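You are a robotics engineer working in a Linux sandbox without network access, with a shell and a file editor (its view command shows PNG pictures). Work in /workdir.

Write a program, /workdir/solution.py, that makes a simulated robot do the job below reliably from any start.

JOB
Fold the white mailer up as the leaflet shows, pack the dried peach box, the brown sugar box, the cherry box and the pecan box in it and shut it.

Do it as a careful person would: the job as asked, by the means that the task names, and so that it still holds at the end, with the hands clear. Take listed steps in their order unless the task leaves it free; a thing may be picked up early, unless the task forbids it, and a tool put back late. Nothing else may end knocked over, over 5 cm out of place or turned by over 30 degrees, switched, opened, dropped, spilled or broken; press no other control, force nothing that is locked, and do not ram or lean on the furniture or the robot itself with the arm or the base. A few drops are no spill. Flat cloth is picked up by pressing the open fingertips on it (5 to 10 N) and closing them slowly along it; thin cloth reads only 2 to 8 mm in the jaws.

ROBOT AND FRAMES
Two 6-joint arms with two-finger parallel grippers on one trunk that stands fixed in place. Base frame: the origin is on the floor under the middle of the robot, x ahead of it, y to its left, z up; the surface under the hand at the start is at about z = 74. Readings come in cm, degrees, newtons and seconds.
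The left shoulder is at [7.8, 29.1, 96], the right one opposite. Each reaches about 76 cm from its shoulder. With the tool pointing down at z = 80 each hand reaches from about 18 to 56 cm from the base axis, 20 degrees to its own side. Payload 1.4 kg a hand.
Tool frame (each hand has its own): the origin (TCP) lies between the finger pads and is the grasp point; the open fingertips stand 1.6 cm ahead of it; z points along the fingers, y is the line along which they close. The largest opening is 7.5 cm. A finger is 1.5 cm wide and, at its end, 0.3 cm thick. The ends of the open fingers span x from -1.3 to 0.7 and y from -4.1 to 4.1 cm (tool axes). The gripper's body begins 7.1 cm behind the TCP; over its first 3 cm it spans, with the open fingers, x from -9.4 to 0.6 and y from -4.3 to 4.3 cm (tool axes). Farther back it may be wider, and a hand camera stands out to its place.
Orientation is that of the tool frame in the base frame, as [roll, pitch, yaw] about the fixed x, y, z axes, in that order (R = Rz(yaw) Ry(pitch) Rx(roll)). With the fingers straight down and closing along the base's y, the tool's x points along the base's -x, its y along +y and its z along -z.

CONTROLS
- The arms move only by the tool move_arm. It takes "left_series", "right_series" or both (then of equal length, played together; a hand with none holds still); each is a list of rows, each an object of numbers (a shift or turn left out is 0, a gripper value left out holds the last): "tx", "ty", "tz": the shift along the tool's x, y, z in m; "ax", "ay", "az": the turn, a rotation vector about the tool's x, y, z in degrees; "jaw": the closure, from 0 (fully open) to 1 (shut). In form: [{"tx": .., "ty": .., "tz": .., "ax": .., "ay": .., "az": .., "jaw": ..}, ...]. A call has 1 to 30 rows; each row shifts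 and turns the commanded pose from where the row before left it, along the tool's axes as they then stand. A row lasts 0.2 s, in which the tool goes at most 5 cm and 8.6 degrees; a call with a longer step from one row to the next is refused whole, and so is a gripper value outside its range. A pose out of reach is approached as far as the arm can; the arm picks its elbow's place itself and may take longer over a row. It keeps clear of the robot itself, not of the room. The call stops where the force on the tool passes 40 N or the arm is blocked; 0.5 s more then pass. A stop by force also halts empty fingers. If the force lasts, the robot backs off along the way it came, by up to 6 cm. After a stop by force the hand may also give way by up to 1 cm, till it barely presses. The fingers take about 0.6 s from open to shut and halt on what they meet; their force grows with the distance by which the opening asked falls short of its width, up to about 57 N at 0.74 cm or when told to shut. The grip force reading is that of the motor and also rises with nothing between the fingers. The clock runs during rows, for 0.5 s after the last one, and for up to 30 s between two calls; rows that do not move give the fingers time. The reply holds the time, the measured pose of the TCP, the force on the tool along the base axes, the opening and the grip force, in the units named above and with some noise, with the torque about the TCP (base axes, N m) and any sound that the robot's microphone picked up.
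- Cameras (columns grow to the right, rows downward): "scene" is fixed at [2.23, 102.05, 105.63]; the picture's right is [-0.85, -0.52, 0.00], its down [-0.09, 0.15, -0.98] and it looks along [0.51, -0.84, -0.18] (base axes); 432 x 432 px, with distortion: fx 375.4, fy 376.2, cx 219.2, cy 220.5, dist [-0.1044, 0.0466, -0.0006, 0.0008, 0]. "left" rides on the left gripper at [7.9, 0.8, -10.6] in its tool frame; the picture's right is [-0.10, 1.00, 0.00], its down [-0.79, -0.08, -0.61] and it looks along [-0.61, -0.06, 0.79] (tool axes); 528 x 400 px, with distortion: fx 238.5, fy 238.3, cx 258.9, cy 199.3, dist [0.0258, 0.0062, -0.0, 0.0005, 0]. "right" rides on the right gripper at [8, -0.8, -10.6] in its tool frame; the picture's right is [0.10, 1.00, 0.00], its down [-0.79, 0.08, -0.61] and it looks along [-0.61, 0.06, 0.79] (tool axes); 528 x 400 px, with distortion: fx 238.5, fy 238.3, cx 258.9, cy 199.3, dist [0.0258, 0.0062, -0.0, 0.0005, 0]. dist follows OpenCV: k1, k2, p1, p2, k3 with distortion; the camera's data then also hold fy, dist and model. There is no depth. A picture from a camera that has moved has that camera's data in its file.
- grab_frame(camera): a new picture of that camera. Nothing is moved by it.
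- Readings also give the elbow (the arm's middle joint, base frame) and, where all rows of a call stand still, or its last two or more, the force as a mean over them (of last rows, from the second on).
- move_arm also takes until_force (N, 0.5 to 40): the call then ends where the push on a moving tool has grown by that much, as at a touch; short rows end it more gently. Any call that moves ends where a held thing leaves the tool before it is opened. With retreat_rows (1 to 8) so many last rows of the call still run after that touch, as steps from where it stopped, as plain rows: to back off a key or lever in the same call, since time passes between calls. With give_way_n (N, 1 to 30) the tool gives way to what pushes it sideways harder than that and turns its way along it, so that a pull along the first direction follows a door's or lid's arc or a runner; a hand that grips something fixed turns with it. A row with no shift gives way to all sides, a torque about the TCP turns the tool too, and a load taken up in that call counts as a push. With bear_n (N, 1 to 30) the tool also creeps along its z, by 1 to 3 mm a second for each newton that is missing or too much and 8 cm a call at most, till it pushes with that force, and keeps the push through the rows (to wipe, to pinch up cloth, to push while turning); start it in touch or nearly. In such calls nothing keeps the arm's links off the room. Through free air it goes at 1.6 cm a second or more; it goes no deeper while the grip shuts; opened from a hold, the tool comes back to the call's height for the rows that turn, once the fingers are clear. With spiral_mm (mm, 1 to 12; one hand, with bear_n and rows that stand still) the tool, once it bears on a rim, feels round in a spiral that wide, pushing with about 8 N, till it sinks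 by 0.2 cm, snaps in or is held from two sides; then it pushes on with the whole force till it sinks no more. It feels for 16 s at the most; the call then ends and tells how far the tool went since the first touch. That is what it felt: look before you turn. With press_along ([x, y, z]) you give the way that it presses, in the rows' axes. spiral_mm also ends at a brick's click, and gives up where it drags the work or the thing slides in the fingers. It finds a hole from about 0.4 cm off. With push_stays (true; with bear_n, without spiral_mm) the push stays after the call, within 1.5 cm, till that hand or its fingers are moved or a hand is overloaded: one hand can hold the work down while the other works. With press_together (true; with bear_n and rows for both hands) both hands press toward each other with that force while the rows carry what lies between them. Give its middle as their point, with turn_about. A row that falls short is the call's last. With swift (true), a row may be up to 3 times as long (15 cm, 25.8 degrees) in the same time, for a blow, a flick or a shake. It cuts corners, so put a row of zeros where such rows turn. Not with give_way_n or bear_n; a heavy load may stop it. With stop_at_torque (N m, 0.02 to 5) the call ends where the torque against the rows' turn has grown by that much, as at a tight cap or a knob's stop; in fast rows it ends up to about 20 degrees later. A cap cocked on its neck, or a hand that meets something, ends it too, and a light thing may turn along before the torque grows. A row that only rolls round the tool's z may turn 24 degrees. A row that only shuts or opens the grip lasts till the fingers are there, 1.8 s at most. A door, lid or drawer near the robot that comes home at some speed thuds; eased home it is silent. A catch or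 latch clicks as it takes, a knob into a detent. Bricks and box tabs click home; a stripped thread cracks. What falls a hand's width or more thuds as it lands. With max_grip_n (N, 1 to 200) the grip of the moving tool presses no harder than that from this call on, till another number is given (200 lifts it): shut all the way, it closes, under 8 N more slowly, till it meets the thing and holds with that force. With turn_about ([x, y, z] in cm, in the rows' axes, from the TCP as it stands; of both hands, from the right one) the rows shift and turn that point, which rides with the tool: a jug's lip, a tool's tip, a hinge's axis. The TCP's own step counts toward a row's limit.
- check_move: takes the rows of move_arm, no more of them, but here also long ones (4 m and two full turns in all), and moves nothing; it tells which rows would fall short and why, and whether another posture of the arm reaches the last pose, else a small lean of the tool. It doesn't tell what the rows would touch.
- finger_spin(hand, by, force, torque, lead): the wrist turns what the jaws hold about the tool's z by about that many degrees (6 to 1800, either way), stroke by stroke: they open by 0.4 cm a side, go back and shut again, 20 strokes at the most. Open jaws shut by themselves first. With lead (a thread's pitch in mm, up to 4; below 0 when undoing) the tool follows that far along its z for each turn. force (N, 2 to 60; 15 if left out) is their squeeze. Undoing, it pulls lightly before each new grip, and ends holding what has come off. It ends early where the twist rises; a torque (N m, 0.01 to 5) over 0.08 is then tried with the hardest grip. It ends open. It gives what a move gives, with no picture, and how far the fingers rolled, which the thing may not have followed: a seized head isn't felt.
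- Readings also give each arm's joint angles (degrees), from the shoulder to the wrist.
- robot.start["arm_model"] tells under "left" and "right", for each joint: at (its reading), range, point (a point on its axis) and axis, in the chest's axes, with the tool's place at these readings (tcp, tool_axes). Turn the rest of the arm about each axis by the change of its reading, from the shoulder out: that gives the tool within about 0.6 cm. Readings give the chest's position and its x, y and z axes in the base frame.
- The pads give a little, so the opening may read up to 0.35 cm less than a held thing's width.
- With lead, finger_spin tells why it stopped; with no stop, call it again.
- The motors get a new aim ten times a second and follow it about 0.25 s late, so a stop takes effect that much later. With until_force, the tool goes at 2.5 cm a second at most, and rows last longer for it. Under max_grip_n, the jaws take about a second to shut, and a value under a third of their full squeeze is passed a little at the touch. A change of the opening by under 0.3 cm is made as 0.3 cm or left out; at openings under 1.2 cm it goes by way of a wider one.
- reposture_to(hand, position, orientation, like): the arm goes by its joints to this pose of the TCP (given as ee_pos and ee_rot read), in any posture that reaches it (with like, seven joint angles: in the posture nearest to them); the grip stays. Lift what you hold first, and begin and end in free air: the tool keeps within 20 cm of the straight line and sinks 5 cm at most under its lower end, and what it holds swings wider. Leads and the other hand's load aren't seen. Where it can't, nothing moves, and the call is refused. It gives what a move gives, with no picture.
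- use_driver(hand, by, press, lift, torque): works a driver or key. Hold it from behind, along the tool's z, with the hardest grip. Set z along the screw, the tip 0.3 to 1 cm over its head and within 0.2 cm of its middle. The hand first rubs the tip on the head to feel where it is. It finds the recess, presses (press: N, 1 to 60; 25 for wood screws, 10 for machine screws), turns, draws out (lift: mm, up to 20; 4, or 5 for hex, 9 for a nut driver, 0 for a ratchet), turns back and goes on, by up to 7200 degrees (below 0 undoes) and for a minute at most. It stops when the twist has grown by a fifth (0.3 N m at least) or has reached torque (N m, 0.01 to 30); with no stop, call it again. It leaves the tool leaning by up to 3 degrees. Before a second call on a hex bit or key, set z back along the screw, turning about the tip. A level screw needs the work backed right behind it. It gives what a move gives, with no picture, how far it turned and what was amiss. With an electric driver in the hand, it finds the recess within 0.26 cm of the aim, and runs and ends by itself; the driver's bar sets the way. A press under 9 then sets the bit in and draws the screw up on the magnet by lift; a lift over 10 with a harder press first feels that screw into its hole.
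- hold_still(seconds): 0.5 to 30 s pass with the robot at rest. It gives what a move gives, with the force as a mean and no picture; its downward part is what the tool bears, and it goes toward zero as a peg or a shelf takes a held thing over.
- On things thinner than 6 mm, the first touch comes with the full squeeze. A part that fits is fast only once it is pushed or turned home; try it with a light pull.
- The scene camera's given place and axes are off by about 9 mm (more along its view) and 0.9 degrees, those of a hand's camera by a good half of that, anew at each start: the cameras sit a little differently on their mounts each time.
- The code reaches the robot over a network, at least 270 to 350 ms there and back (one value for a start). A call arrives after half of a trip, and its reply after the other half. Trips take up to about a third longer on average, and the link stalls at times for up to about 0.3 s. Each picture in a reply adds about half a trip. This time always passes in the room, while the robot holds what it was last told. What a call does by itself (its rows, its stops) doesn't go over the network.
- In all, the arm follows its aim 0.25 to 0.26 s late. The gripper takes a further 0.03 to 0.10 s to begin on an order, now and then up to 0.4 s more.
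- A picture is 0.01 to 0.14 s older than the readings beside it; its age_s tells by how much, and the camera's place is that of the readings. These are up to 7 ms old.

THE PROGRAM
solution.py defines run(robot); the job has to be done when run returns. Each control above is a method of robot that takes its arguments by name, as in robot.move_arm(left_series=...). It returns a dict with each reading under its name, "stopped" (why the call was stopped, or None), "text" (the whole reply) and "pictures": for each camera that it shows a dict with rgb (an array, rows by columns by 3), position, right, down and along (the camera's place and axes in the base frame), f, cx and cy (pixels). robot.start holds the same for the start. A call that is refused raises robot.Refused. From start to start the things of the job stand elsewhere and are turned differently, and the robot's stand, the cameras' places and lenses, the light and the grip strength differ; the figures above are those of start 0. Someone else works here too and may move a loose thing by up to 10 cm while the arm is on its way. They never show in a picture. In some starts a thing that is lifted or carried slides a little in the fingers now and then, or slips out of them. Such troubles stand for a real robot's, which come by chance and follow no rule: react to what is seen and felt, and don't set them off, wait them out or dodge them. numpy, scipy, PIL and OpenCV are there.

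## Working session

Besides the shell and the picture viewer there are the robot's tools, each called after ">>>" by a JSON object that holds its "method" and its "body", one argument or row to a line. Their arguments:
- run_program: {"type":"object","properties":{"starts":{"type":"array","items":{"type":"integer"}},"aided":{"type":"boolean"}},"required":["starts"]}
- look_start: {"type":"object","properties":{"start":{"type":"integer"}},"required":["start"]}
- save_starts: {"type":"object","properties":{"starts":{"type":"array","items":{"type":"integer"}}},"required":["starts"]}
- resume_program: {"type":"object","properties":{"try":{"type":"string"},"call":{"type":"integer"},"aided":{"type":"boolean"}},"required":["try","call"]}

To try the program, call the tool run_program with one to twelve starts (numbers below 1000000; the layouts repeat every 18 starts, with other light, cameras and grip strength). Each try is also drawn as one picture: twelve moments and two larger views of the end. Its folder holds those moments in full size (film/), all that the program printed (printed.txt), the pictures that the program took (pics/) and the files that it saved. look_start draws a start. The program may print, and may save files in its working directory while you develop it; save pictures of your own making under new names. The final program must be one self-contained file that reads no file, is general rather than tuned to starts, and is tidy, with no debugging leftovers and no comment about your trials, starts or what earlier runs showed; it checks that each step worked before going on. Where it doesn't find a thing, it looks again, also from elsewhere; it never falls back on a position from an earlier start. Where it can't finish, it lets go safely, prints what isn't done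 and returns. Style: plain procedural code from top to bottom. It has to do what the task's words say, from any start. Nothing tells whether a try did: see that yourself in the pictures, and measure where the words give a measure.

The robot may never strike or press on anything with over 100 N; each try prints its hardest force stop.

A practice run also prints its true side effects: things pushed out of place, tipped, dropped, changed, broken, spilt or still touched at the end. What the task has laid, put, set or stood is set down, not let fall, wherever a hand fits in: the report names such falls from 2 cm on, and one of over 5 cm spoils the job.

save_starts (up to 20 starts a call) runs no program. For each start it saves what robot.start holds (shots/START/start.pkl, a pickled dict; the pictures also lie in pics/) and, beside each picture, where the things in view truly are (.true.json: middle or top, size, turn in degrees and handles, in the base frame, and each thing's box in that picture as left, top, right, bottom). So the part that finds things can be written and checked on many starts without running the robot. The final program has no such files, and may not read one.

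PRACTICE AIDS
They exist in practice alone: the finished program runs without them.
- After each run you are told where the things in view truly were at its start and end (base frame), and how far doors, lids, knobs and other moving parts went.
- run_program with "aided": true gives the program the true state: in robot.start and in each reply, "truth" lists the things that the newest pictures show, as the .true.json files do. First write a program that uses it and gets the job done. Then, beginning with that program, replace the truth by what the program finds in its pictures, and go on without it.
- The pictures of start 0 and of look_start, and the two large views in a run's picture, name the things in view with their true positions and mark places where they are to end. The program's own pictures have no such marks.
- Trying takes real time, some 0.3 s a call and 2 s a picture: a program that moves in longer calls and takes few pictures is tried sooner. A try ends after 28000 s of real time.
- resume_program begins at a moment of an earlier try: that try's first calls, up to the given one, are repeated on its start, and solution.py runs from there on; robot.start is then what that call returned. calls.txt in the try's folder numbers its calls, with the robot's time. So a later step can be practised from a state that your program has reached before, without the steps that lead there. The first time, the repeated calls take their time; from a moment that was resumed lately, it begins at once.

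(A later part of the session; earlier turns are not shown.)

```bash
cd /workdir; cat src/a_base.py src/b_motion.py
```

```text
"""Folds the white mailer, packs the four boxes in it and shuts it.

The arms are soft and their readings are off, so they are first calibrated on the flat blank. After that every
step is followed by a look with both hand cameras, and is repeated if the mailer is not as it should be.
Lengths are in cm, angles in degrees, forces in N and torques in N cm. A pose is a pair (position, rotation).
"""
import re
from contextlib import suppress
from types import SimpleNamespace

import cv2
import numpy as np
from scipy.ndimage import map_coordinates
from scipy.optimize import least_squares
from scipy.spatial.transform import Rotation

HANDS = ('left', 'right')
SIDE = {'left': 1, 'right': -1}
OTHER = {'left': 'right', 'right': 'left'}
TABLE = 74.0
UP = np.array([0, 0, 1.0])
DOWN = np.diag([-1.0, 1, -1])
TIP = np.array([0, 0, 1.6])
OPEN = 7.5
TRIES = 5
TRUNK, TRUNK_HEIGHTS = 15.0, (7.5, 13.5)  # how far forward the robot's own trunk reaches, and how high over the table


class Trouble(Exception):
    """A step did not go as planned and may be tried again."""


class Unfinished(Exception):
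    """The job cannot be carried on."""


# ---------------------------------------------------------------- geometry

def rot_x(angle):
    c, s = np.cos(np.radians(angle)), np.sin(np.radians(angle))
    return np.array([[1, 0, 0], [0, c, -s], [0, s, c]])


def rot_y(angle):
    c, s = np.cos(np.radians(angle)), np.sin(np.radians(angle))
    return np.array([[c, 0, s], [0, 1, 0], [-s, 0, c]])


def rot_z(angle):
    c, s = np.cos(np.radians(angle)), np.sin(np.radians(angle))
    return np.array([[c, -s, 0], [s, c, 0], [0, 0, 1]])


def sin(angle):
    return np.sin(np.radians(angle))


def cos(angle):
    return np.cos(np.radians(angle))


def norm(vectors):
    return np.linalg.norm(vectors, axis=-1)


def turned(vector):
    return cv2.Rodrigues(np.radians(np.array(vector, float)))[0]


def turn_vector(rotation):
    return Rotation.from_matrix(rotation).as_rotvec(degrees=True)


def mirror(hand):
    """Motions are written for the left hand; this reflects them for the right one."""
    return np.diag([1.0, SIDE[hand], 1])


def steps_needed(start, end, shift, turn):
    angle = norm(turn_vector(start[1].T @ end[1]))
    return int(max(1, np.ceil(norm(end[0] - start[0]) / shift), np.ceil(angle / turn)))


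def between(start, end, count):
    """Evenly spaced poses after start, up to end."""
    turn = turn_vector(start[1].T @ end[1])
    return [(start[0] + (end[0] - start[0]) * t, start[1] @ turned(turn * t)) for t in np.arange(1, count + 1) / count]


def through(keys, count):
    """Interpolates a list of key values, with count steps from each to the next."""
    return [step for a, b in zip(keys, keys[1:]) for step in np.linspace(a, b, count + 1)[1:]]


# ---------------------------------------------------------------- the arms

UPPER_ARM, FOREARM, ELBOW_BEND, WRIST, HAND, CRANK = 26.4, 25.224, 13.76, 7.39, 16.64, 4.40
LIMITS = np.array([[-148, 173], [-88, 118], [28, 175], [-88, 88], [12, 168], [-118, 118]], float)
STIFFNESS = np.array([80, 80, 80, 10, 10, 10.0])  # of the joints, N m per radian
FRICTION = np.array([.32, 1.15, .87, .82, .8, .75])  # of the joints, as an angle

# What the readings miss, and its spread: joint offsets (6), sag under load (4), play (6),
# shift and turn of the arm's base (3, 3), shift and turn of the hand's camera (3, 3).
USUAL_ERRORS = np.r_[0, 0, 0, 1, 0, 0, .05, .05, .5, .6, [-.08] * 6, [0] * 12]
ERROR_SPREAD = np.r_[.6, .6, .6, 1.5, 1.5, 2.5, .06, .12, .3, .3, [.05] * 6,
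                     .6, .4, .6, .4, .7, .1, .4, .4, .5, .4, .4, .4]


def shoulder(hand):
    return np.array([6, 30 * SIDE[hand], 96.0])


def skeleton(hand, joints):
    """The tool's pose, with a point on each joint's axis and that axis."""
    side, base = SIDE[hand], shoulder(hand)
    plane = rot_z(-side * joints[0])
    upper = base + plane @ [2, 0, 0]
    elbow = upper + plane @ rot_y(joints[1]) @ [0, 0, UPPER_ARM]
    wrist = elbow + plane @ rot_y(joints[1] + joints[2] - ELBOW_BEND) @ [0, 0, FOREARM]
    pitched = plane @ rot_y(joints[1] + joints[2] + joints[3])
    knuckle = wrist + pitched @ [0, 0, WRIST]
    tool = pitched @ rot_x(-side * (joints[4] - 90)) @ rot_z(-side * joints[5])
    points = np.array([base, upper, elbow, wrist, knuckle, knuckle])
    axes = np.array([-side * UP, plane[:, 1], plane[:, 1], plane[:, 1], -side * pitched[:, 0], -side * tool[:, 2]])
    return knuckle + tool @ [CRANK, 0, HAND], tool, points, axes


def forward(hand, joints):
    return skeleton(hand, joints)[:2]


def inverse(hand, pose):
    """Joint angles for a pose. Beyond the arm's reach, the elbow's angle falls below its limit."""
    side = SIDE[hand]
    knuckle = pose[0] - pose[1] @ [CRANK, 0, HAND] - shoulder(hand)
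    heading = np.degrees(np.arctan2(knuckle[1], knuckle[0]))
    tool = rot_z(-heading) @ pose[1]
    pitch = np.degrees(np.arctan2(tool[0, 2], tool[2, 2])) % 360
    rest = rot_y(-pitch) @ tool
    roll, spin = np.degrees(np.arctan2([-rest[1, 2], -rest[0, 1]], [rest[2, 2], rest[0, 0]]))
    out, up = norm(knuckle[:2]) - 2 - WRIST * sin(pitch), knuckle[2] - WRIST * cos(pitch)
    stretch = (out ** 2 + up ** 2 - UPPER_ARM ** 2 - FOREARM ** 2) / (2 * UPPER_ARM * FOREARM)
    bend = np.degrees(np.arccos(np.clip(stretch, -1, 1)))
    lean = np.degrees(np.arctan2(out, up) - np.arctan2(FOREARM * sin(bend), UPPER_ARM + FOREARM * cos(bend)))
    elbow = bend + ELBOW_BEND - 30 * max(stretch - 1, 0)
    return np.array([-side * heading, lean, elbow, pitch - lean - elbow, 90 - side * roll, -side * spin])


def within_limits(joints, spare):
    return np.clip(joints, LIMITS[:, 0] + spare, LIMITS[:, 1] - spare)


def margin(hand, pose):
    """How far the joints stay from their limits at a pose."""
    joints = inverse(hand, pose)
    return min((joints - LIMITS[:, 0]).min(), (LIMITS[:, 1] - joints).min())


def weight_torques(hand, joints):
    _, tool, points, axes = skeleton(hand, joints)
    masses = np.array([0, 1.47, .98, .47, .4, .6])[:, None]
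    centres = np.array([points[0], *(points[1:4] + points[2:5]) / 2, *(points[4] + np.outer([3, 8], tool[:, 2]))])
    levers = np.cumsum((masses * centres)[::-1], 0)[::-1] - np.cumsum(masses[::-1], 0)[::-1] * points
    return .0981 * (levers[:, 0] * axes[:, 1] - levers[:, 1] * axes[:, 0])


def push_torques(hand, joints, push):
    """Joint torques for a force and a torque (six numbers) at the fingertips."""
    position, tool, points, axes = skeleton(hand, joints)
    return (np.cross(axes, position + tool @ TIP - points) @ push[:3] + axes @ push[3:]) / 100


def true_pose(hand, joints, sense, errors, torques):
    """Where the tool really is, for joint readings and the sense in which each joint last moved."""
    position, tool = forward(hand, joints + errors[:6] + np.r_[0, errors[6:10], 0] * torques + errors[10:16] * sense)
    tilt = turned(errors[19:22])
    return shoulder(hand) + tilt @ (position - shoulder(hand)) + errors[16:19], tilt @ tool


def true_camera(tool, mount, errors):
    return tool[0] + tool[1] @ (mount[0] + errors[22:25]), tool[1] @ turned(errors[25:28]) @ mount[1]


# ---------------------------------------------------------------- moving

ROWS = 30  # in one call, at most
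LINK = SimpleNamespace(robot=None, reply=None, heard='')
ARM = {hand: SimpleNamespace() for hand in HANDS}


def read_pose(hand):
    angles = LINK.reply[hand + '_ee_rot']
    return np.array(LINK.reply[hand + '_ee_pos'], float), Rotation.from_euler('xyz', angles, degrees=True).as_matrix()


def opening(hand):
    return LINK.reply[hand + '_width']


def camera_pose(picture):
    left, _, right = np.linalg.svd(np.array([picture['right'], picture['down'], picture['along']]).T)
    return np.array(picture['position'], float), left @ right


def connect(robot):
    LINK.robot, LINK.reply = robot, robot.start
    for hand, arm in ARM.items():
        tool, camera = read_pose(hand), camera_pose(robot.start['pictures'][hand])
        arm.mount = tool[1].T @ (camera[0] - tool[0]), tool[1].T @ camera[1]
        arm.errors = USUAL_ERRORS
        arm.white = -.27  # the tint of white card in this hand's camera
        arm.command, arm.width = tool, opening(hand)
        adopt_reading(hand)


def adopt_reading(hand):
    """Lets the next motion begin where the hand is, with no push."""
    arm = ARM[hand]
    arm.aim, arm.sense, arm.push = inverse(hand, read_pose(hand)), np.zeros(6), np.zeros(6)
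    arm.pose = loaded_pose(hand, arm.aim, arm.push)


def loaded_pose(hand, joints, push):
    arm = ARM[hand]
    joints = joints - np.r_[.05, arm.errors[6:10], .6] * push_torques(hand, joints, push)
    return true_pose(hand, joints, arm.sense, arm.errors, weight_torques(hand, joints))


def lag(hand, joints):
    """By how much friction keeps each joint short of its command. The shoulder's grows with its load."""
    sense, load = ARM[hand].sense, weight_torques(hand, joints)[1] - 6.3
    return FRICTION * sense + np.eye(6)[1] * (load * (.13 * sense[1] - .08) - .15)


def felt_force(hand):
    """The force with which the fingertips push, from how far the joints trail their commands."""
    arm, joints = ARM[hand], inverse(hand, read_pose(hand))
    trailing = inverse(hand, arm.command) - joints - lag(hand, joints)
    give = np.degrees([push_torques(hand, joints, unit) / STIFFNESS for unit in np.eye(6)[:3]])
    return np.linalg.lstsq((give / FRICTION).T, trailing / FRICTION, rcond=None)[0]


def present_pose(hand):
    push = np.r_[felt_force(hand), 0, 0, 0] * ARM[hand].push.any()
    return loaded_pose(hand, inverse(hand, read_pose(hand)), push)


def command_for(hand, pose, push):
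    """The command that brings the tool to a pose while it pushes, allowing for sag, softness and friction."""
    arm, wanted = ARM[hand], within_limits(inverse(hand, pose), 0)
    joints = wanted - arm.errors[:6]
    for _ in range(3):
        joints = joints + np.clip(wanted - inverse(hand, loaded_pose(hand, joints, push)), -8, 8)
    aim = joints + np.degrees(push_torques(hand, joints, push) / STIFFNESS)
    arm.sense = np.clip(arm.sense + (aim - arm.aim) / .1, -1, 1)
    arm.aim, arm.pose, arm.push = aim, pose, push
    dev_joints(hand, joints, pose)  #D
    return forward(hand, within_limits(aim + lag(hand, joints), .5))


def way(pose=None, width=None, push=None, pace=2.5, rows=None):
    """A waypoint. What is left out stays as it is; pace is the distance per row."""
    return SimpleNamespace(pose=pose, width=width, push=push, pace=pace, rows=rows)


def row(start, end, width):
    values = [*start[1].T @ (end[0] - start[0]) / 100, *turn_vector(start[1].T @ end[1])]
    if width is not None:
        values.append(np.clip(1 - width / OPEN, 0, 1))
    return dict(zip(('tx', 'ty', 'tz', 'ax', 'ay', 'az', 'jaw'), map(float, values)))


def rows_for(tracks):
    """The rows for one call. A track is a hand's list of (commanded pose, opening)."""
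    series = {}
    for hand, track in tracks.items():
        starts = [ARM[hand].command] + [pose for pose, _ in track]
        series[hand + '_series'] = [row(start, *step) for start, step in zip(starts, track[:ROWS])]
    return series


def subdivide(tracks):
    """Makes tracks equally long, with no step longer than a row may be."""
    length = max(map(len, tracks.values()))
    coarse = {hand: [(ARM[hand].command, 0)] + track + track[-1:] * length for hand, track in tracks.items()}
    fine = {hand: [] for hand in tracks}
    for i in range(length):
        count = max(steps_needed(track[i][0], track[i + 1][0], 4.8, 8.4) for track in coarse.values())
        for hand, track in coarse.items():
            fine[hand] += [(pose, track[i + 1][1]) for pose in between(track[i][0], track[i + 1][0], count)]
    return fine


def keep_clear(tracks):
    """Leans a wrist about the fingertips where its arm would meet the other one or the trunk; keeps joints in range."""
    for spare in range(1, 7):
        tracks = subdivide(tracks)
        verdict = LINK.robot.check_move(**rows_for(tracks))['text']
        faults = re.findall(r'(left|right) hand would fall short: row (\d+)(.*)', verdict)
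        if not faults:
            return tracks
        note('LEAN ' + verdict[:130].replace('\n', ' '))  #D
        for hand, first, cause in faults:
            away = 3 * np.array([-SIDE[hand] * ('other arm' in cause), 'body' in cause, 0])
            for i, ((position, rotation), width) in enumerate(tracks.get(hand, [])):
                leant = turned(away * min((i + 1) / int(first), 1)) @ rotation
                joints = inverse(hand, (position + (rotation - leant) @ TIP, leant))
                tracks[hand][i] = forward(hand, within_limits(joints, spare)), width
    raise Trouble(verdict)


def play(tracks, **options):
    """Plays the tracks of one or both hands together."""
    while any(tracks.values()):
        tracks = keep_clear(tracks)
        ends = {hand: tracks.get(hand, [(arm.command, None)])[-1:] for hand, arm in ARM.items()}
        LINK.reply = LINK.robot.move_arm(**rows_for(tracks), **options)
        lines = LINK.reply['text'].splitlines()
        LINK.heard += ' '.join(line for line in lines if 'heard' in line)
        reason = LINK.reply['stopped'] or ' '.join(line for line in lines if 'out of reach' in line)
        last = int(re.search(r'row (\d+)', f'{reason} row {ROWS}')[1])
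        for hand, arm in ARM.items():
            arm.command = read_pose(hand) if LINK.reply['stopped'] else tracks.get(hand, ends[hand])[:last][-1][0]
        reason and note('STOP ' + ('left' if 'left the tool' in reason else reason[:170]))  #D
        if not reason:
            tracks = {hand: track[last:] for hand, track in tracks.items()}
        elif 'left the tool' in reason:
            # Card that gives way between closing jaws ends the call too. Grips are checked by their width.
            tracks = {hand: tracks.get(hand, [])[last - 1:] or ends[hand] for hand in HANDS}
        else:
            raise Trouble(reason)


def move(plans, **options):
    """Moves each hand in plans through its list of waypoints."""
    tracks = {hand: [] for hand in plans}
    for hand, ways in plans.items():
        arm = ARM[hand]
        for goal in ways:
            end = goal.pose or arm.pose
            count = goal.rows or steps_needed(arm.pose, end, goal.pace, 5)
            pushes = through([arm.push, arm.push if goal.push is None else goal.push], count)
            arm.width = arm.width if goal.width is None else goal.width
            for pose, push in zip(between(arm.pose, end, count), pushes):
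                tracks[hand].append((command_for(hand, pose, push), arm.width))
    dev_tracks(tracks)  #D
    play(tracks, **options)


def go(hand, *ways, **options):
    move({hand: ways}, **options)


def swing(hand, goal):
    """Waypoints that lead to a goal by turning each joint evenly; for long ways through free air."""
    ends = [inverse(hand, ARM[hand].pose), inverse(hand, goal.pose)]
    count = max(steps_needed(ARM[hand].pose, goal.pose, 3, 7), int(abs(ends[1] - ends[0]).max() / 7))
    poses = [forward(hand, joints) for joints in through(ends, count)[:-1]] + [goal.pose]
    return [way(pose, goal.width, np.zeros(6), rows=1 if i < count - 1 else 2) for i, pose in enumerate(poses)]


def rise(hand, height):
    position, rotation = ARM[hand].pose
    return way((position + height * UP, rotation))


def back_off(hand, distance):
    position, rotation = ARM[hand].pose
    return way((position - distance * rotation[:, 2], rotation))


def let_go(hand, width):
    """Takes the strain out of the arm, so that it does not jump, and then opens the jaws."""
    arm, here = ARM[hand], read_pose(hand)
    poses = between(arm.command, here, steps_needed(arm.command, here, 1, 2)) + [here]
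    play({hand: [(pose, None) for pose in poses] + [(here, width)]})
    adopt_reading(hand)
    arm.width = width


def wait(seconds):
    LINK.reply = LINK.robot.hold_still(seconds=seconds)


def regain_commands():
    """After a stop the robot's commanded poses are known only roughly; this sets them outright."""
    for hand, arm in ARM.items():
        angles = Rotation.from_matrix(arm.command[1]).as_euler('xyz', degrees=True)
        LINK.reply = LINK.robot.reposture_to(hand=hand, position=arm.command[0].tolist(), orientation=angles.tolist(),
                                             like=np.insert(inverse(hand, arm.command), 2, 0).tolist())
```

```bash
cd /workdir; cat src/c_mailer.py src/d_calib.py src/e_goods.py
```

```text
# ---------------------------------------------------------------- the mailer
# Its frame lies in the middle of its floor, on the table, with x toward the lid and y to the left.

HALF = .14  # half the card's thickness
DEPTH, WIDTH, HEIGHT, LID, FLAP = 6.15, 9.83, 7.3, 12.0, 6.67  # depth and width count from the middle


def panel_table():
    """For each panel: the panel that it hangs on, a point and the axis of its crease, and its outline when flat."""
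    def both_sides(points):
        return points + [(x, -y) for x, y in points[::-1]]

    def both_ends(points):
        return points + [(-x, y) for x, y in points[::-1]]

    notch = [(-12.7, -.7), (-12.43, 0), (-12.7, .7)]
    flap = [(25.45, 8.27), (29.82, 8.27), (30.97, 7.96), (31.81, 7.12), (32.12, 5.97)]
    table = {'floor': (None, (0, 0), (1, 0), both_sides([(-6.15, 9.83), (6.15, 9.83)])),
             'front': ('floor', (-6.15, 0), (0, 1), both_sides([(-13.43, 1), (-13.43, 9.5), (-6.15, 9.5)]) + notch),
             'back': ('floor', (6.15, 0), (0, -1), both_sides([(6.15, 9.5), (13.45, 9.5)])),
             'lid': ('back', (13.45, 0), (0, -1), both_sides([(13.45, 8.8), (25.45, 8.8)])),
             'flap': ('lid', (25.45, 0), (0, -1), both_sides(flap))}
    ear = [(6.4, 9.5), (6.4, 14.85), (6.8, 15.22), (11.65, 15.22), (13.03, 12.75), (13.2, 9.5)]
    inner = [(5.87, 17.82), (5.6, 24.88), (4.3, 24.88), (4.2, 25.2), (2.2, 25.2), (2.1, 24.88)]
    wing = [(13.75, 8.66), (13.85, 9.8), (14.25, 10.9), (15, 12), (16, 13.05), (17.2, 14.1), (18.7, 15.11),
            (22.5, 15.11), (24.75, 8.66)]
    for side, sign in SIDE.items():
        for name, parent, outline in (('front ear', 'front', [(-x, y) for x, y in ear]),
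                                      ('back ear', 'back', ear),
                                      ('outer', 'floor', both_ends([(6.29, 9.83), (6.29, 17.13)])),
                                      ('top', side + ' outer', both_ends([(6.1, 17.13), (5.87, 17.82)])),
                                      ('inner', side + ' top', both_ends(inner)),
                                      ('wing', 'lid', wing)):
            outline = [(x, sign * y) for x, y in outline]
            table[f'{side} {name}'] = (parent, outline[0], (sign, 0), outline)
    return table


PANELS = panel_table()
MAILER = dict.fromkeys(['x', 'y', 'yaw', *PANELS], 0.0)  # where it lies, and the angle of each crease


def frame(state):
    return np.array([state['x'], state['y'], TABLE]), rot_z(state['yaw'])


def panel_poses(state):
    """Shifts and rotations that take each panel from the flat blank to where it is."""
    origin, rotation = frame(state)
    poses = {None: (origin + HALF * UP, rotation)}
    for name, (parent, crease, axis, _) in PANELS.items():
        fold = rot_x(axis[0] * state[name]) if axis[0] else rot_y(axis[1] * state[name])
        crease = np.array([*crease, 0.0])
        shift, rotation = poses[parent]
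        poses[name] = shift + rotation @ (crease - fold @ crease), rotation @ fold
    return np.array([poses[name][0] for name in PANELS]), np.array([poses[name][1] for name in PANELS])


def base_push(hand, push):
    """Turns a force, or a force and a torque, from the mailer's frame into the robot's."""
    push, axes = np.r_[push, np.zeros(6)], frame(MAILER)[1] @ mirror(hand)
    return np.r_[axes @ push[:3], SIDE[hand] * axes @ push[3:6]]


def at(hand, point, attitude, tip=TIP, push=None, **more):
    """A waypoint that puts a point of the fingers (tip) on a point in the mailer's frame.

    The attitude is the hand's turn from pointing straight down. All is written for the left hand.
    """
    origin, axes = frame(MAILER)
    axes = axes @ mirror(hand)
    rotation = axes @ attitude @ DOWN @ mirror(hand)
    position = origin + axes @ point - rotation @ mirror(hand) @ tip
    return way((position, rotation), push=None if push is None else base_push(hand, push), **more)


def press(hand, push, rows=3):
    return way(push=base_push(hand, push), rows=rows)


def where(hand, tip=TIP):
    """Where a point of the fingers is now, in the terms of at()."""
    origin, axes = frame(MAILER)
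    position, rotation = present_pose(hand)
    return mirror(hand) @ axes.T @ (position + rotation @ mirror(hand) @ tip - origin)


def leaning(pitch=0, roll=0, spin=0):
    """An attitude: the hand spun about itself, then leant out to its own side (roll) and toward the robot (pitch)."""
    return rot_y(-pitch) @ rot_x(-roll) @ rot_z(spin)


def over_table(hand, x, y, z, pitch, roll, spin, **more):
    """A waypoint in the robot's frame, written for the left hand, with z counted from the table."""
    rotation = mirror(hand) @ leaning(pitch, roll, spin) @ DOWN @ mirror(hand)
    return way((mirror(hand) @ [x, y, TABLE + z], rotation), **more)


# ---------------------------------------------------------------- pictures

def project(view, points, camera=None):
    """Pixels of points in the robot's frame."""
    position, axes = camera or view.camera
    local = (np.asarray(points, float) - position) @ axes
    flat = np.clip(local[..., :2] / np.maximum(local[..., 2:], .5), -4, 4)
    radius = np.minimum((flat ** 2).sum(-1, keepdims=True), 2.5)
    return flat * (1 + view.bend[0] * radius + view.bend[1] * radius ** 2) * view.focus + view.centre


def on_level(view, pixels, height):
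    """The points, at a height above the table, that pixels show."""
    seen = flat = (pixels - view.centre) / view.focus
    for _ in range(4):
        radius = (flat ** 2).sum(-1, keepdims=True)
        flat = seen / (1 + view.bend[0] * radius + view.bend[1] * radius ** 2)
    rays = np.c_[flat, np.ones(len(flat))] @ view.camera[1].T
    return view.camera[0] + rays * (TABLE + height - view.camera[0][2]) / np.minimum(rays[:, 2:], -.05)


def sample(image, pixels):
    return map_coordinates(image, [pixels[..., 1], pixels[..., 0]], order=1)


def free_pixels(view):
    """1 where the picture is not filled by the robot itself, else 0."""
    free = np.zeros(view.rgb.shape[:2], np.float32)
    free[2:330, 2:-2] = 1
    for hand, (tool, width) in view.hands.items():
        parts = [[(x, y, z) for x in (-9.6, .9) for y in (-4.7, 4.7) for z in (-5.5, -9)]]
        for sign in (1, -1):
            parts.append([(x, sign * (width / 2 + y), z) for x, z, thick in
                          ((.8, 1.8, .5), (-.7, 1.8, .5), (-9.2, -5, 2.8), (.8, -5, 2.8), (.8, -1.2, 1.7))
                          for y in (-.2, thick)])
        if hand != view.hand:
            parts.append([(x, y, z) for x in (-8, 11) for y in (-3, 3) for z in (-9.5, -13.5)])
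        for part in parts:
            points = tool[0] + np.array(part) @ tool[1].T
            if ((points - view.camera[0]) @ view.camera[1][:, 2]).min() > 1:
                cv2.fillConvexPoly(free, cv2.convexHull(project(view, points).astype(np.int32)), 0)
        links = [*skeleton(hand, inverse(hand, tool))[2][1:5], tool[0] + tool[1] @ [-CRANK, 0, -10]]
        for point in through(links, 8):
            depth = (point - view.camera[0]) @ view.camera[1][:, 2]
            if depth > 12:
                cv2.circle(free, project(view, point).astype(int).tolist(), int(4.5 * view.focus[0] / depth), 0, -1)
    return cv2.erode(free, np.ones((5, 5)))


def develop(view):
    """Works out, with the present calibration, where a picture was taken and what in it is white card."""
    view.hands = {hand: (true_pose(hand, joints, sense, ARM[hand].errors, torques), width)
                  for hand, (joints, sense, torques, width) in view.readings.items()}
    arm = ARM[view.hand]
    view.camera = true_camera(view.hands[view.hand][0], arm.mount, arm.errors)
    view.free = free_pixels(view)
    view.card = np.clip((view.tint - arm.white + .26) / .12, -1, 1) * view.free
    return view


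def photograph(hand):
    picture = LINK.robot.grab_frame(camera=hand)['pictures'][hand]
    camera, mount = camera_pose(picture), ARM[hand].mount
    rotation = camera[1] @ mount[1].T
    readings = {}
    for each, pose in ((hand, (camera[0] - rotation @ mount[0], rotation)), (OTHER[hand], read_pose(OTHER[hand]))):
        joints = inverse(each, pose)
        readings[each] = joints, ARM[each].sense, weight_torques(each, joints), opening(each)
    dev_view(hand, picture, readings)  #D
    return make_view(hand, picture, readings)


def make_view(hand, picture, readings):
    rgb = cv2.GaussianBlur(np.asarray(picture['rgb'], np.float32), (0, 0), .6)
    tint = cv2.GaussianBlur(np.log((rgb[..., 2] + 3) / (rgb[..., 0] + 3)), (0, 0), .6)
    return develop(SimpleNamespace(hand=hand, rgb=rgb, tint=tint, readings=readings, bend=picture['dist'][:2],
                                   focus=np.array([picture['f'], picture['fy']]),
                                   centre=np.array([picture['cx'], picture['cy']])))


# ---------------------------------------------------------------- calibration on the flat blank

ASIDE = (30, 40, 24, 0, 10, 0)
CALIBRATION_POSES = [(30, 17, 12, 15, 10, -50), (40, 17, 9, 20, 45, -95), (40, 16, 9, -15, 45, -85),
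                     (47, 21, 17, -10, 20, -110), (45, 13, 15, 5, -20, -95), (35, 7, 9, 35, 25, -30),
                     (27, 3, 15, -10, -10, -10), (40, -7, 17, -5, 10, 70), (46, 21, 14, -15, 40, 65),
                     (36, 16, 13, 10, 40, 105)]
STRAIGHT_EDGES = [(-13.43, 1.5, -13.43, 9), (-13.18, 10, -13.05, 12.3), (-12.8, 13.16, -11.86, 14.84),
                  (-11.3, 15.22, -7.3, 15.22), (-6.29, 15.6, -6.29, 16.9), (-5.87, 17.8, -5.62, 24.4),
                  (-1.6, 24.88, 1.6, 24.88), (5.62, 24.4, 5.87, 17.8), (6.29, 16.9, 6.29, 15.6),
                  (7.3, 15.22, 11.3, 15.22), (11.86, 14.84, 12.8, 13.16), (19.1, 15.11, 22.2, 15.11),
                  (22.7, 14.52, 24.55, 9.23), (26, 8.27, 29.6, 8.27), (32.12, 5.6, 32.12, 0)]


def blank_outline():
    """Points on the straight edges of the flat blank, and their outward normals."""
    points, normals = [], []
    for x0, y0, x1, y1 in STRAIGHT_EDGES:
        length = np.hypot(x1 - x0, y1 - y0)
        for point in np.linspace((x0, y0, 0), (x1, y1, 0), max(3, int(length / .4))):
            for hand in HANDS:
                points.append(mirror(hand) @ point)
                normals.append(mirror(hand) @ [y0 - y1, x1 - x0, 0] / length)
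    return np.array(points), np.array(normals)


def spot_blank(views):
    """A rough place of the flat blank, by matching its shape against the table as seen from above."""
    grid = np.dstack([*np.mgrid[-15:85:.5, -62:62:.5], np.full((200, 248), TABLE)])
    plan = sum(sample(view.card, project(view, grid)) * np.minimum(1, 30 / norm(grid - view.camera[0])) ** 3
               for view in views).astype(np.float32)
    best = (-np.inf,)
    for yaw in range(-66, 67, 3):
        shape = np.zeros((145, 145), np.float32)
        for *_, outline in PANELS.values():
            corners = np.array(outline) @ rot_z(yaw)[:2, :2].T * 2 + 72
            cv2.fillPoly(shape, [corners[:, ::-1].round().astype(np.int32)], 1)
        scores = cv2.matchTemplate(plan, 2 * shape - cv2.dilate(shape, np.ones((9, 9))), cv2.TM_CCORR)
        _, score, _, (column, line) = cv2.minMaxLoc(scores)
        best = max(best, (score, *grid[line + 72, column + 72, :2], yaw))
    return dict(zip(('x', 'y', 'yaw'), best[1:]))


def trace_blank(view, place):
    """Finds the blank's outline in a picture. Returns its points, with their pixels and the normals there."""
    def shifted(change):
        return camera[0] + change[:3], turned(change[3:]) @ camera[1]

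    def misses(change):
        return ((project(view, points[good], shifted(change)) - found[good]) * across[good]).sum(1)

    origin, axes = frame(place)
    camera = axes.T @ (view.camera[0] - origin), axes.T @ view.camera[1]
    points, normals = blank_outline()
    for span in (24, 16, 10, 6, 3, 3):
        points[:, 2] = np.where(((camera[0] - points) * normals).sum(1) > 0, 0, 2 * HALF)
        pixels = project(view, points, camera)
        across = (project(view, points + .05 * np.cross(normals, UP), camera) - pixels)[:, ::-1] * [1, -1]
        across /= norm(across)[:, None] + 1e-9
        offsets = np.arange(-span - 3, span + 3.01, .25)
        lines = pixels[:, None] + offsets[:, None] * across[:, None]
        blue, card = sample(view.rgb[..., 2], lines), sample(view.card, lines)
        drop = blue[:, 9:-15] - blue[:, 15:-9]
        strength = drop * ((card[:, :-24] > .3) & (card[:, 24:] < -.3))
        peak = np.clip(strength.argmax(1), 2, drop.shape[1] - 3)
        before, top, after = (drop[np.arange(len(peak)), peak + i] for i in (-2, 0, 2))
        offset = offsets[12 + peak] + .5 * np.clip((after - before) / np.maximum(4 * top - 2 * before - 2 * after, 1e-6), -1, 1)
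        found = pixels + offset[:, None] * across
        good = (strength.max(1) > 8) & (abs(offset) < span)
        change = least_squares(lambda x: np.r_[misses(x), x * (1 if span > 5 else .1)], np.zeros(6),
                               loss='cauchy', f_scale=span / 6).x
        close = abs(misses(change)) < .5
        camera = shifted(change)
    return points[good][close], found[good][close], across[good][close]


def fingertip_pixels(views, tips):
    """Where the dark fingertips are in pictures that show them against changing backgrounds."""
    image = np.percentile([view.rgb[..., 0] for view in views], 75, axis=0).astype(np.float32)
    pixels = []
    for left, top in project(views[0], tips, ARM[views[0].hand].mount).astype(int) - [24, 20]:
        patch = cv2.resize(image[top:top + 48, left:left + 48], None, fx=4, fy=4, interpolation=cv2.INTER_CUBIC)
        dark = patch < (np.percentile(patch[-30:], 15) + np.percentile(patch[:40], 15)) / 2
        _, labels, sizes, _ = cv2.connectedComponentsWithStats(dark.astype(np.uint8))
        finger = labels == 1 + sizes[1:, cv2.CC_STAT_AREA].argmax()
        end = np.argmax(finger.sum(1) >= 10)
        pixels.append([left + (np.nonzero(finger[:end + 8])[1].mean() + .5) / 4 - .5, top + end / 4 - .5])
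    return np.array(pixels)


def solve_calibration(views):
    """Fits the errors of both arms and the blank's place. Returns the share of the pictures that agree with them."""
    def unpack(x):
        return dict(zip(HANDS, USUAL_ERRORS + x[3:].reshape(2, -1) * ERROR_SPREAD)), dict(zip(place, x[:3]))

    def outline_misses(x):
        errors, blank = unpack(x)
        origin, axes = frame(blank)
        for view, (points, pixels, across) in traces:
            joints, sense, torques, _ = view.readings[view.hand]
            tool = true_pose(view.hand, joints, sense, errors[view.hand], torques)
            camera = true_camera(tool, ARM[view.hand].mount, errors[view.hand])
            yield ((project(view, origin + points @ axes.T, camera) - pixels) * across).sum(1)

    def tip_misses(x):
        for hand, errors in unpack(x)[0].items():
            camera = true_camera((np.zeros(3), np.eye(3)), ARM[hand].mount, errors)
            yield (project(own[hand][0], tips, camera) - tip_pixels[hand]).ravel()

    def misses(x):
        return np.concatenate([x[3:], *(2 * m for m in tip_misses(x)), *(.4 * m for m in outline_misses(x))])

    own = {hand: [view for view in views if view.hand == hand] for hand in HANDS}
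    tips = np.array([[.57, -3.92, 1.6], [.57, 3.92, 1.6], [.57, 0, 1.6]])
    tip_pixels = {hand: np.r_[fingertip_pixels(own[hand][::2], tips[:2]), fingertip_pixels(own[hand][1::2], tips[2:])]
                  for hand in HANDS}
    for hand in HANDS:
        ARM[hand].white = np.median(np.concatenate(
            [view.tint[(view.card > 0) & (view.rgb[..., 0] < 245) & (view.rgb[..., 2] > 60)] for view in own[hand]]))
    place = spot_blank([develop(view) for view in views])
    x = np.r_[list(place.values()), np.zeros(2 * len(USUAL_ERRORS))]
    for rough in (True, False):
        traces = [(view, trace_blank(develop(view), spot_blank([view]) if rough else MAILER)) for view in views]
        for scale in (8, 2) if rough else (2,):
            x = least_squares(misses, x, loss='cauchy', f_scale=scale, max_nfev=15).x
        errors, blank = unpack(x)
        MAILER.update(blank)
        for hand in HANDS:
            ARM[hand].errors = errors[hand]
        rough or note('cal ' + f'{min(map(len, outline_misses(x)))} {max(np.median(abs(m)) for m in outline_misses(x)):.1f}' + f' tips {abs(np.array(list(tip_misses(x)))).max():.1f} x {abs(x[3:]).max():.1f}')  #D
    return np.mean([len(m) > 40 and np.median(abs(m)) < .7 for m in outline_misses(x)])


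def stand_aside():
    move({hand: swing(hand, over_table(hand, *ASIDE)) for hand in HANDS})


def calibrate():
    """Looks at the flat blank from many postures, to learn what each arm's readings miss."""
    stand_aside()
    views = []
    for hand in HANDS:
        for i, pose in enumerate(CALIBRATION_POSES):
            go(hand, *swing(hand, over_table(hand, *pose, width=0 if i % 2 else OPEN)), way(rows=2))
            views.append(photograph(hand))
        go(hand, *swing(hand, over_table(hand, *ASIDE)))
    if solve_calibration(views) < .8:
        MAILER.update(x=0, y=0, yaw=0)
        for arm in ARM.values():
            arm.errors = USUAL_ERRORS
        raise Trouble('the pictures of the flat mailer do not agree')


# ---------------------------------------------------------------- finding the boxes

LARGE, SMALL = (8.0, 5.2, 2.4), (6.8, 4.6, 2.1)
# The size of each box, and the hues between which the rim round its label lies.
GOODS = {'dried peach box': (LARGE, (17, 35)), 'brown sugar box': (LARGE, (17, 35)),
         'cherry box': (SMALL, (-12, 17)), 'pecan box': (SMALL, (35, 110))}
PLACES = {}  # x, y and yaw of each box, as last seen
RIM, LABEL = .2, .75  # how far from the edge of a box's top they are looked for


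def rim_colour(view, size, place, top):
    """The hue and the vividness of a box's rim against its label, in terms that glare changes little."""
    def colours(inset):
        points = ring * np.divide(size, 2) - inset * np.trunc(ring)
        pixels = project(view, points @ rot_z(place[2]).T + [*place[:2], TABLE + top])
        return np.array([sample(view.rgb[..., i], pixels) + 1 for i in range(3)])

    ring = np.array([(a, b, 0) for s in (1, -1) for t in np.linspace(-.7, .7, 8) for a, b in ((s, t), (t, s))])
    red, green, blue = np.median(colours(RIM), 1) / np.percentile(colours(LABEL), 75, 1)
    return np.degrees(np.arctan2(green - blue, red - blue)), np.hypot(green - blue, red - blue) / max(1 - blue, .05)


def spot_labels(view, size, near, radius, base):
    """Light rectangles in a darker rim that fit the top of a box: their contrast, size, x, y and yaw."""
    step, turn = (.2, 5) if radius > 3 else (.1, 2)
    reach = int((radius + 5) / step)
    grid = np.dstack([*np.mgrid[-reach:reach + 1, -reach:reach + 1] * step, np.zeros((2 * reach + 1,) * 2)])
    pixels = project(view, grid + [*near[:2], TABLE + base + size[2]])
    plan = np.dstack([np.log(sample(view.rgb[..., 2], pixels) + 8), sample(view.free, pixels)])
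    found = []
    for yaw in range(0, 180, turn):
        image = cv2.warpAffine(plan, cv2.getRotationMatrix2D((reach, reach), -yaw, 1), plan.shape[:2])
        sides = []
        for axis in (0, 1):
            length = int(.36 * size[1 - axis] / step) * 2 + 1
            strips = cv2.blur(image, (1, length) if axis else (length, 1))
            for sign in (1, -1):
                label, rim = (np.roll(strips, sign * round((size[axis] / 2 - inset) / step), axis)
                              for inset in (LABEL, RIM))
                sides.append((label[..., 0] - rim[..., 0]) * (rim[..., 1] > .9))
        scores = (4 / np.sum(1 / np.maximum(sides, .01), axis=0) * (norm(grid) < radius)).astype(np.float32)
        for line, column in np.argwhere((scores > .35) & (scores == cv2.dilate(scores, np.ones((21, 21))))):
            found.append((scores[line, column], size, *(near[:2] + (rot_z(yaw) @ grid[line, column])[:2]), yaw))
    return found


def spot_boxes(view, near, radius, base=0.0):
    """The boxes that lie within a radius, at a height."""
    seen, spots = [], []
    for rough in sorted(spot_labels(view, LARGE, near, radius, base) + spot_labels(view, SMALL, near, radius, base))[::-1]:
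        if any(norm(np.subtract(rough[2:4], spot)) < 4 for spot in spots):
            continue
        spots.append(rough[2:4])
        exact = [max(spot_labels(view, size, rough[2:], 1, base), default=rough) for size in (SMALL, LARGE)]
        for score, size, *place in exact:
            hue, vividness = rim_colour(view, size, place, base + size[2])
            kinds = [kind for kind in GOODS.values() if kind[0] == size and kind[1][0] < hue < kind[1][1]]
            if kinds and vividness > .1 and score > .7 * max(exact)[0]:
                seen.append(SimpleNamespace(score=score, kind=kinds[0], place=np.array(place), vividness=vividness))
                break
    return seen


def match_boxes(seen, names):
    """Gives each name the clearest box of its kind that is not another box. Of two alike, the first is the more vivid."""
    found = {}
    for kind in {GOODS[name] for name in names}:
        wanted, chosen = [name for name in names if GOODS[name] == kind], []
        taken = [place for name, place in PLACES.items() if GOODS[name] == kind and name not in names]
        for box in sorted(seen, key=lambda each: -each.score):
            if box.kind == kind and all(norm(box.place[:2] - place[:2]) > 4.5 for place in taken):
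                chosen.append(box)
                taken.append(box.place)
        found.update(zip(wanted, sorted(chosen[:len(wanted)], key=lambda each: -each.vividness)))
    return found
```

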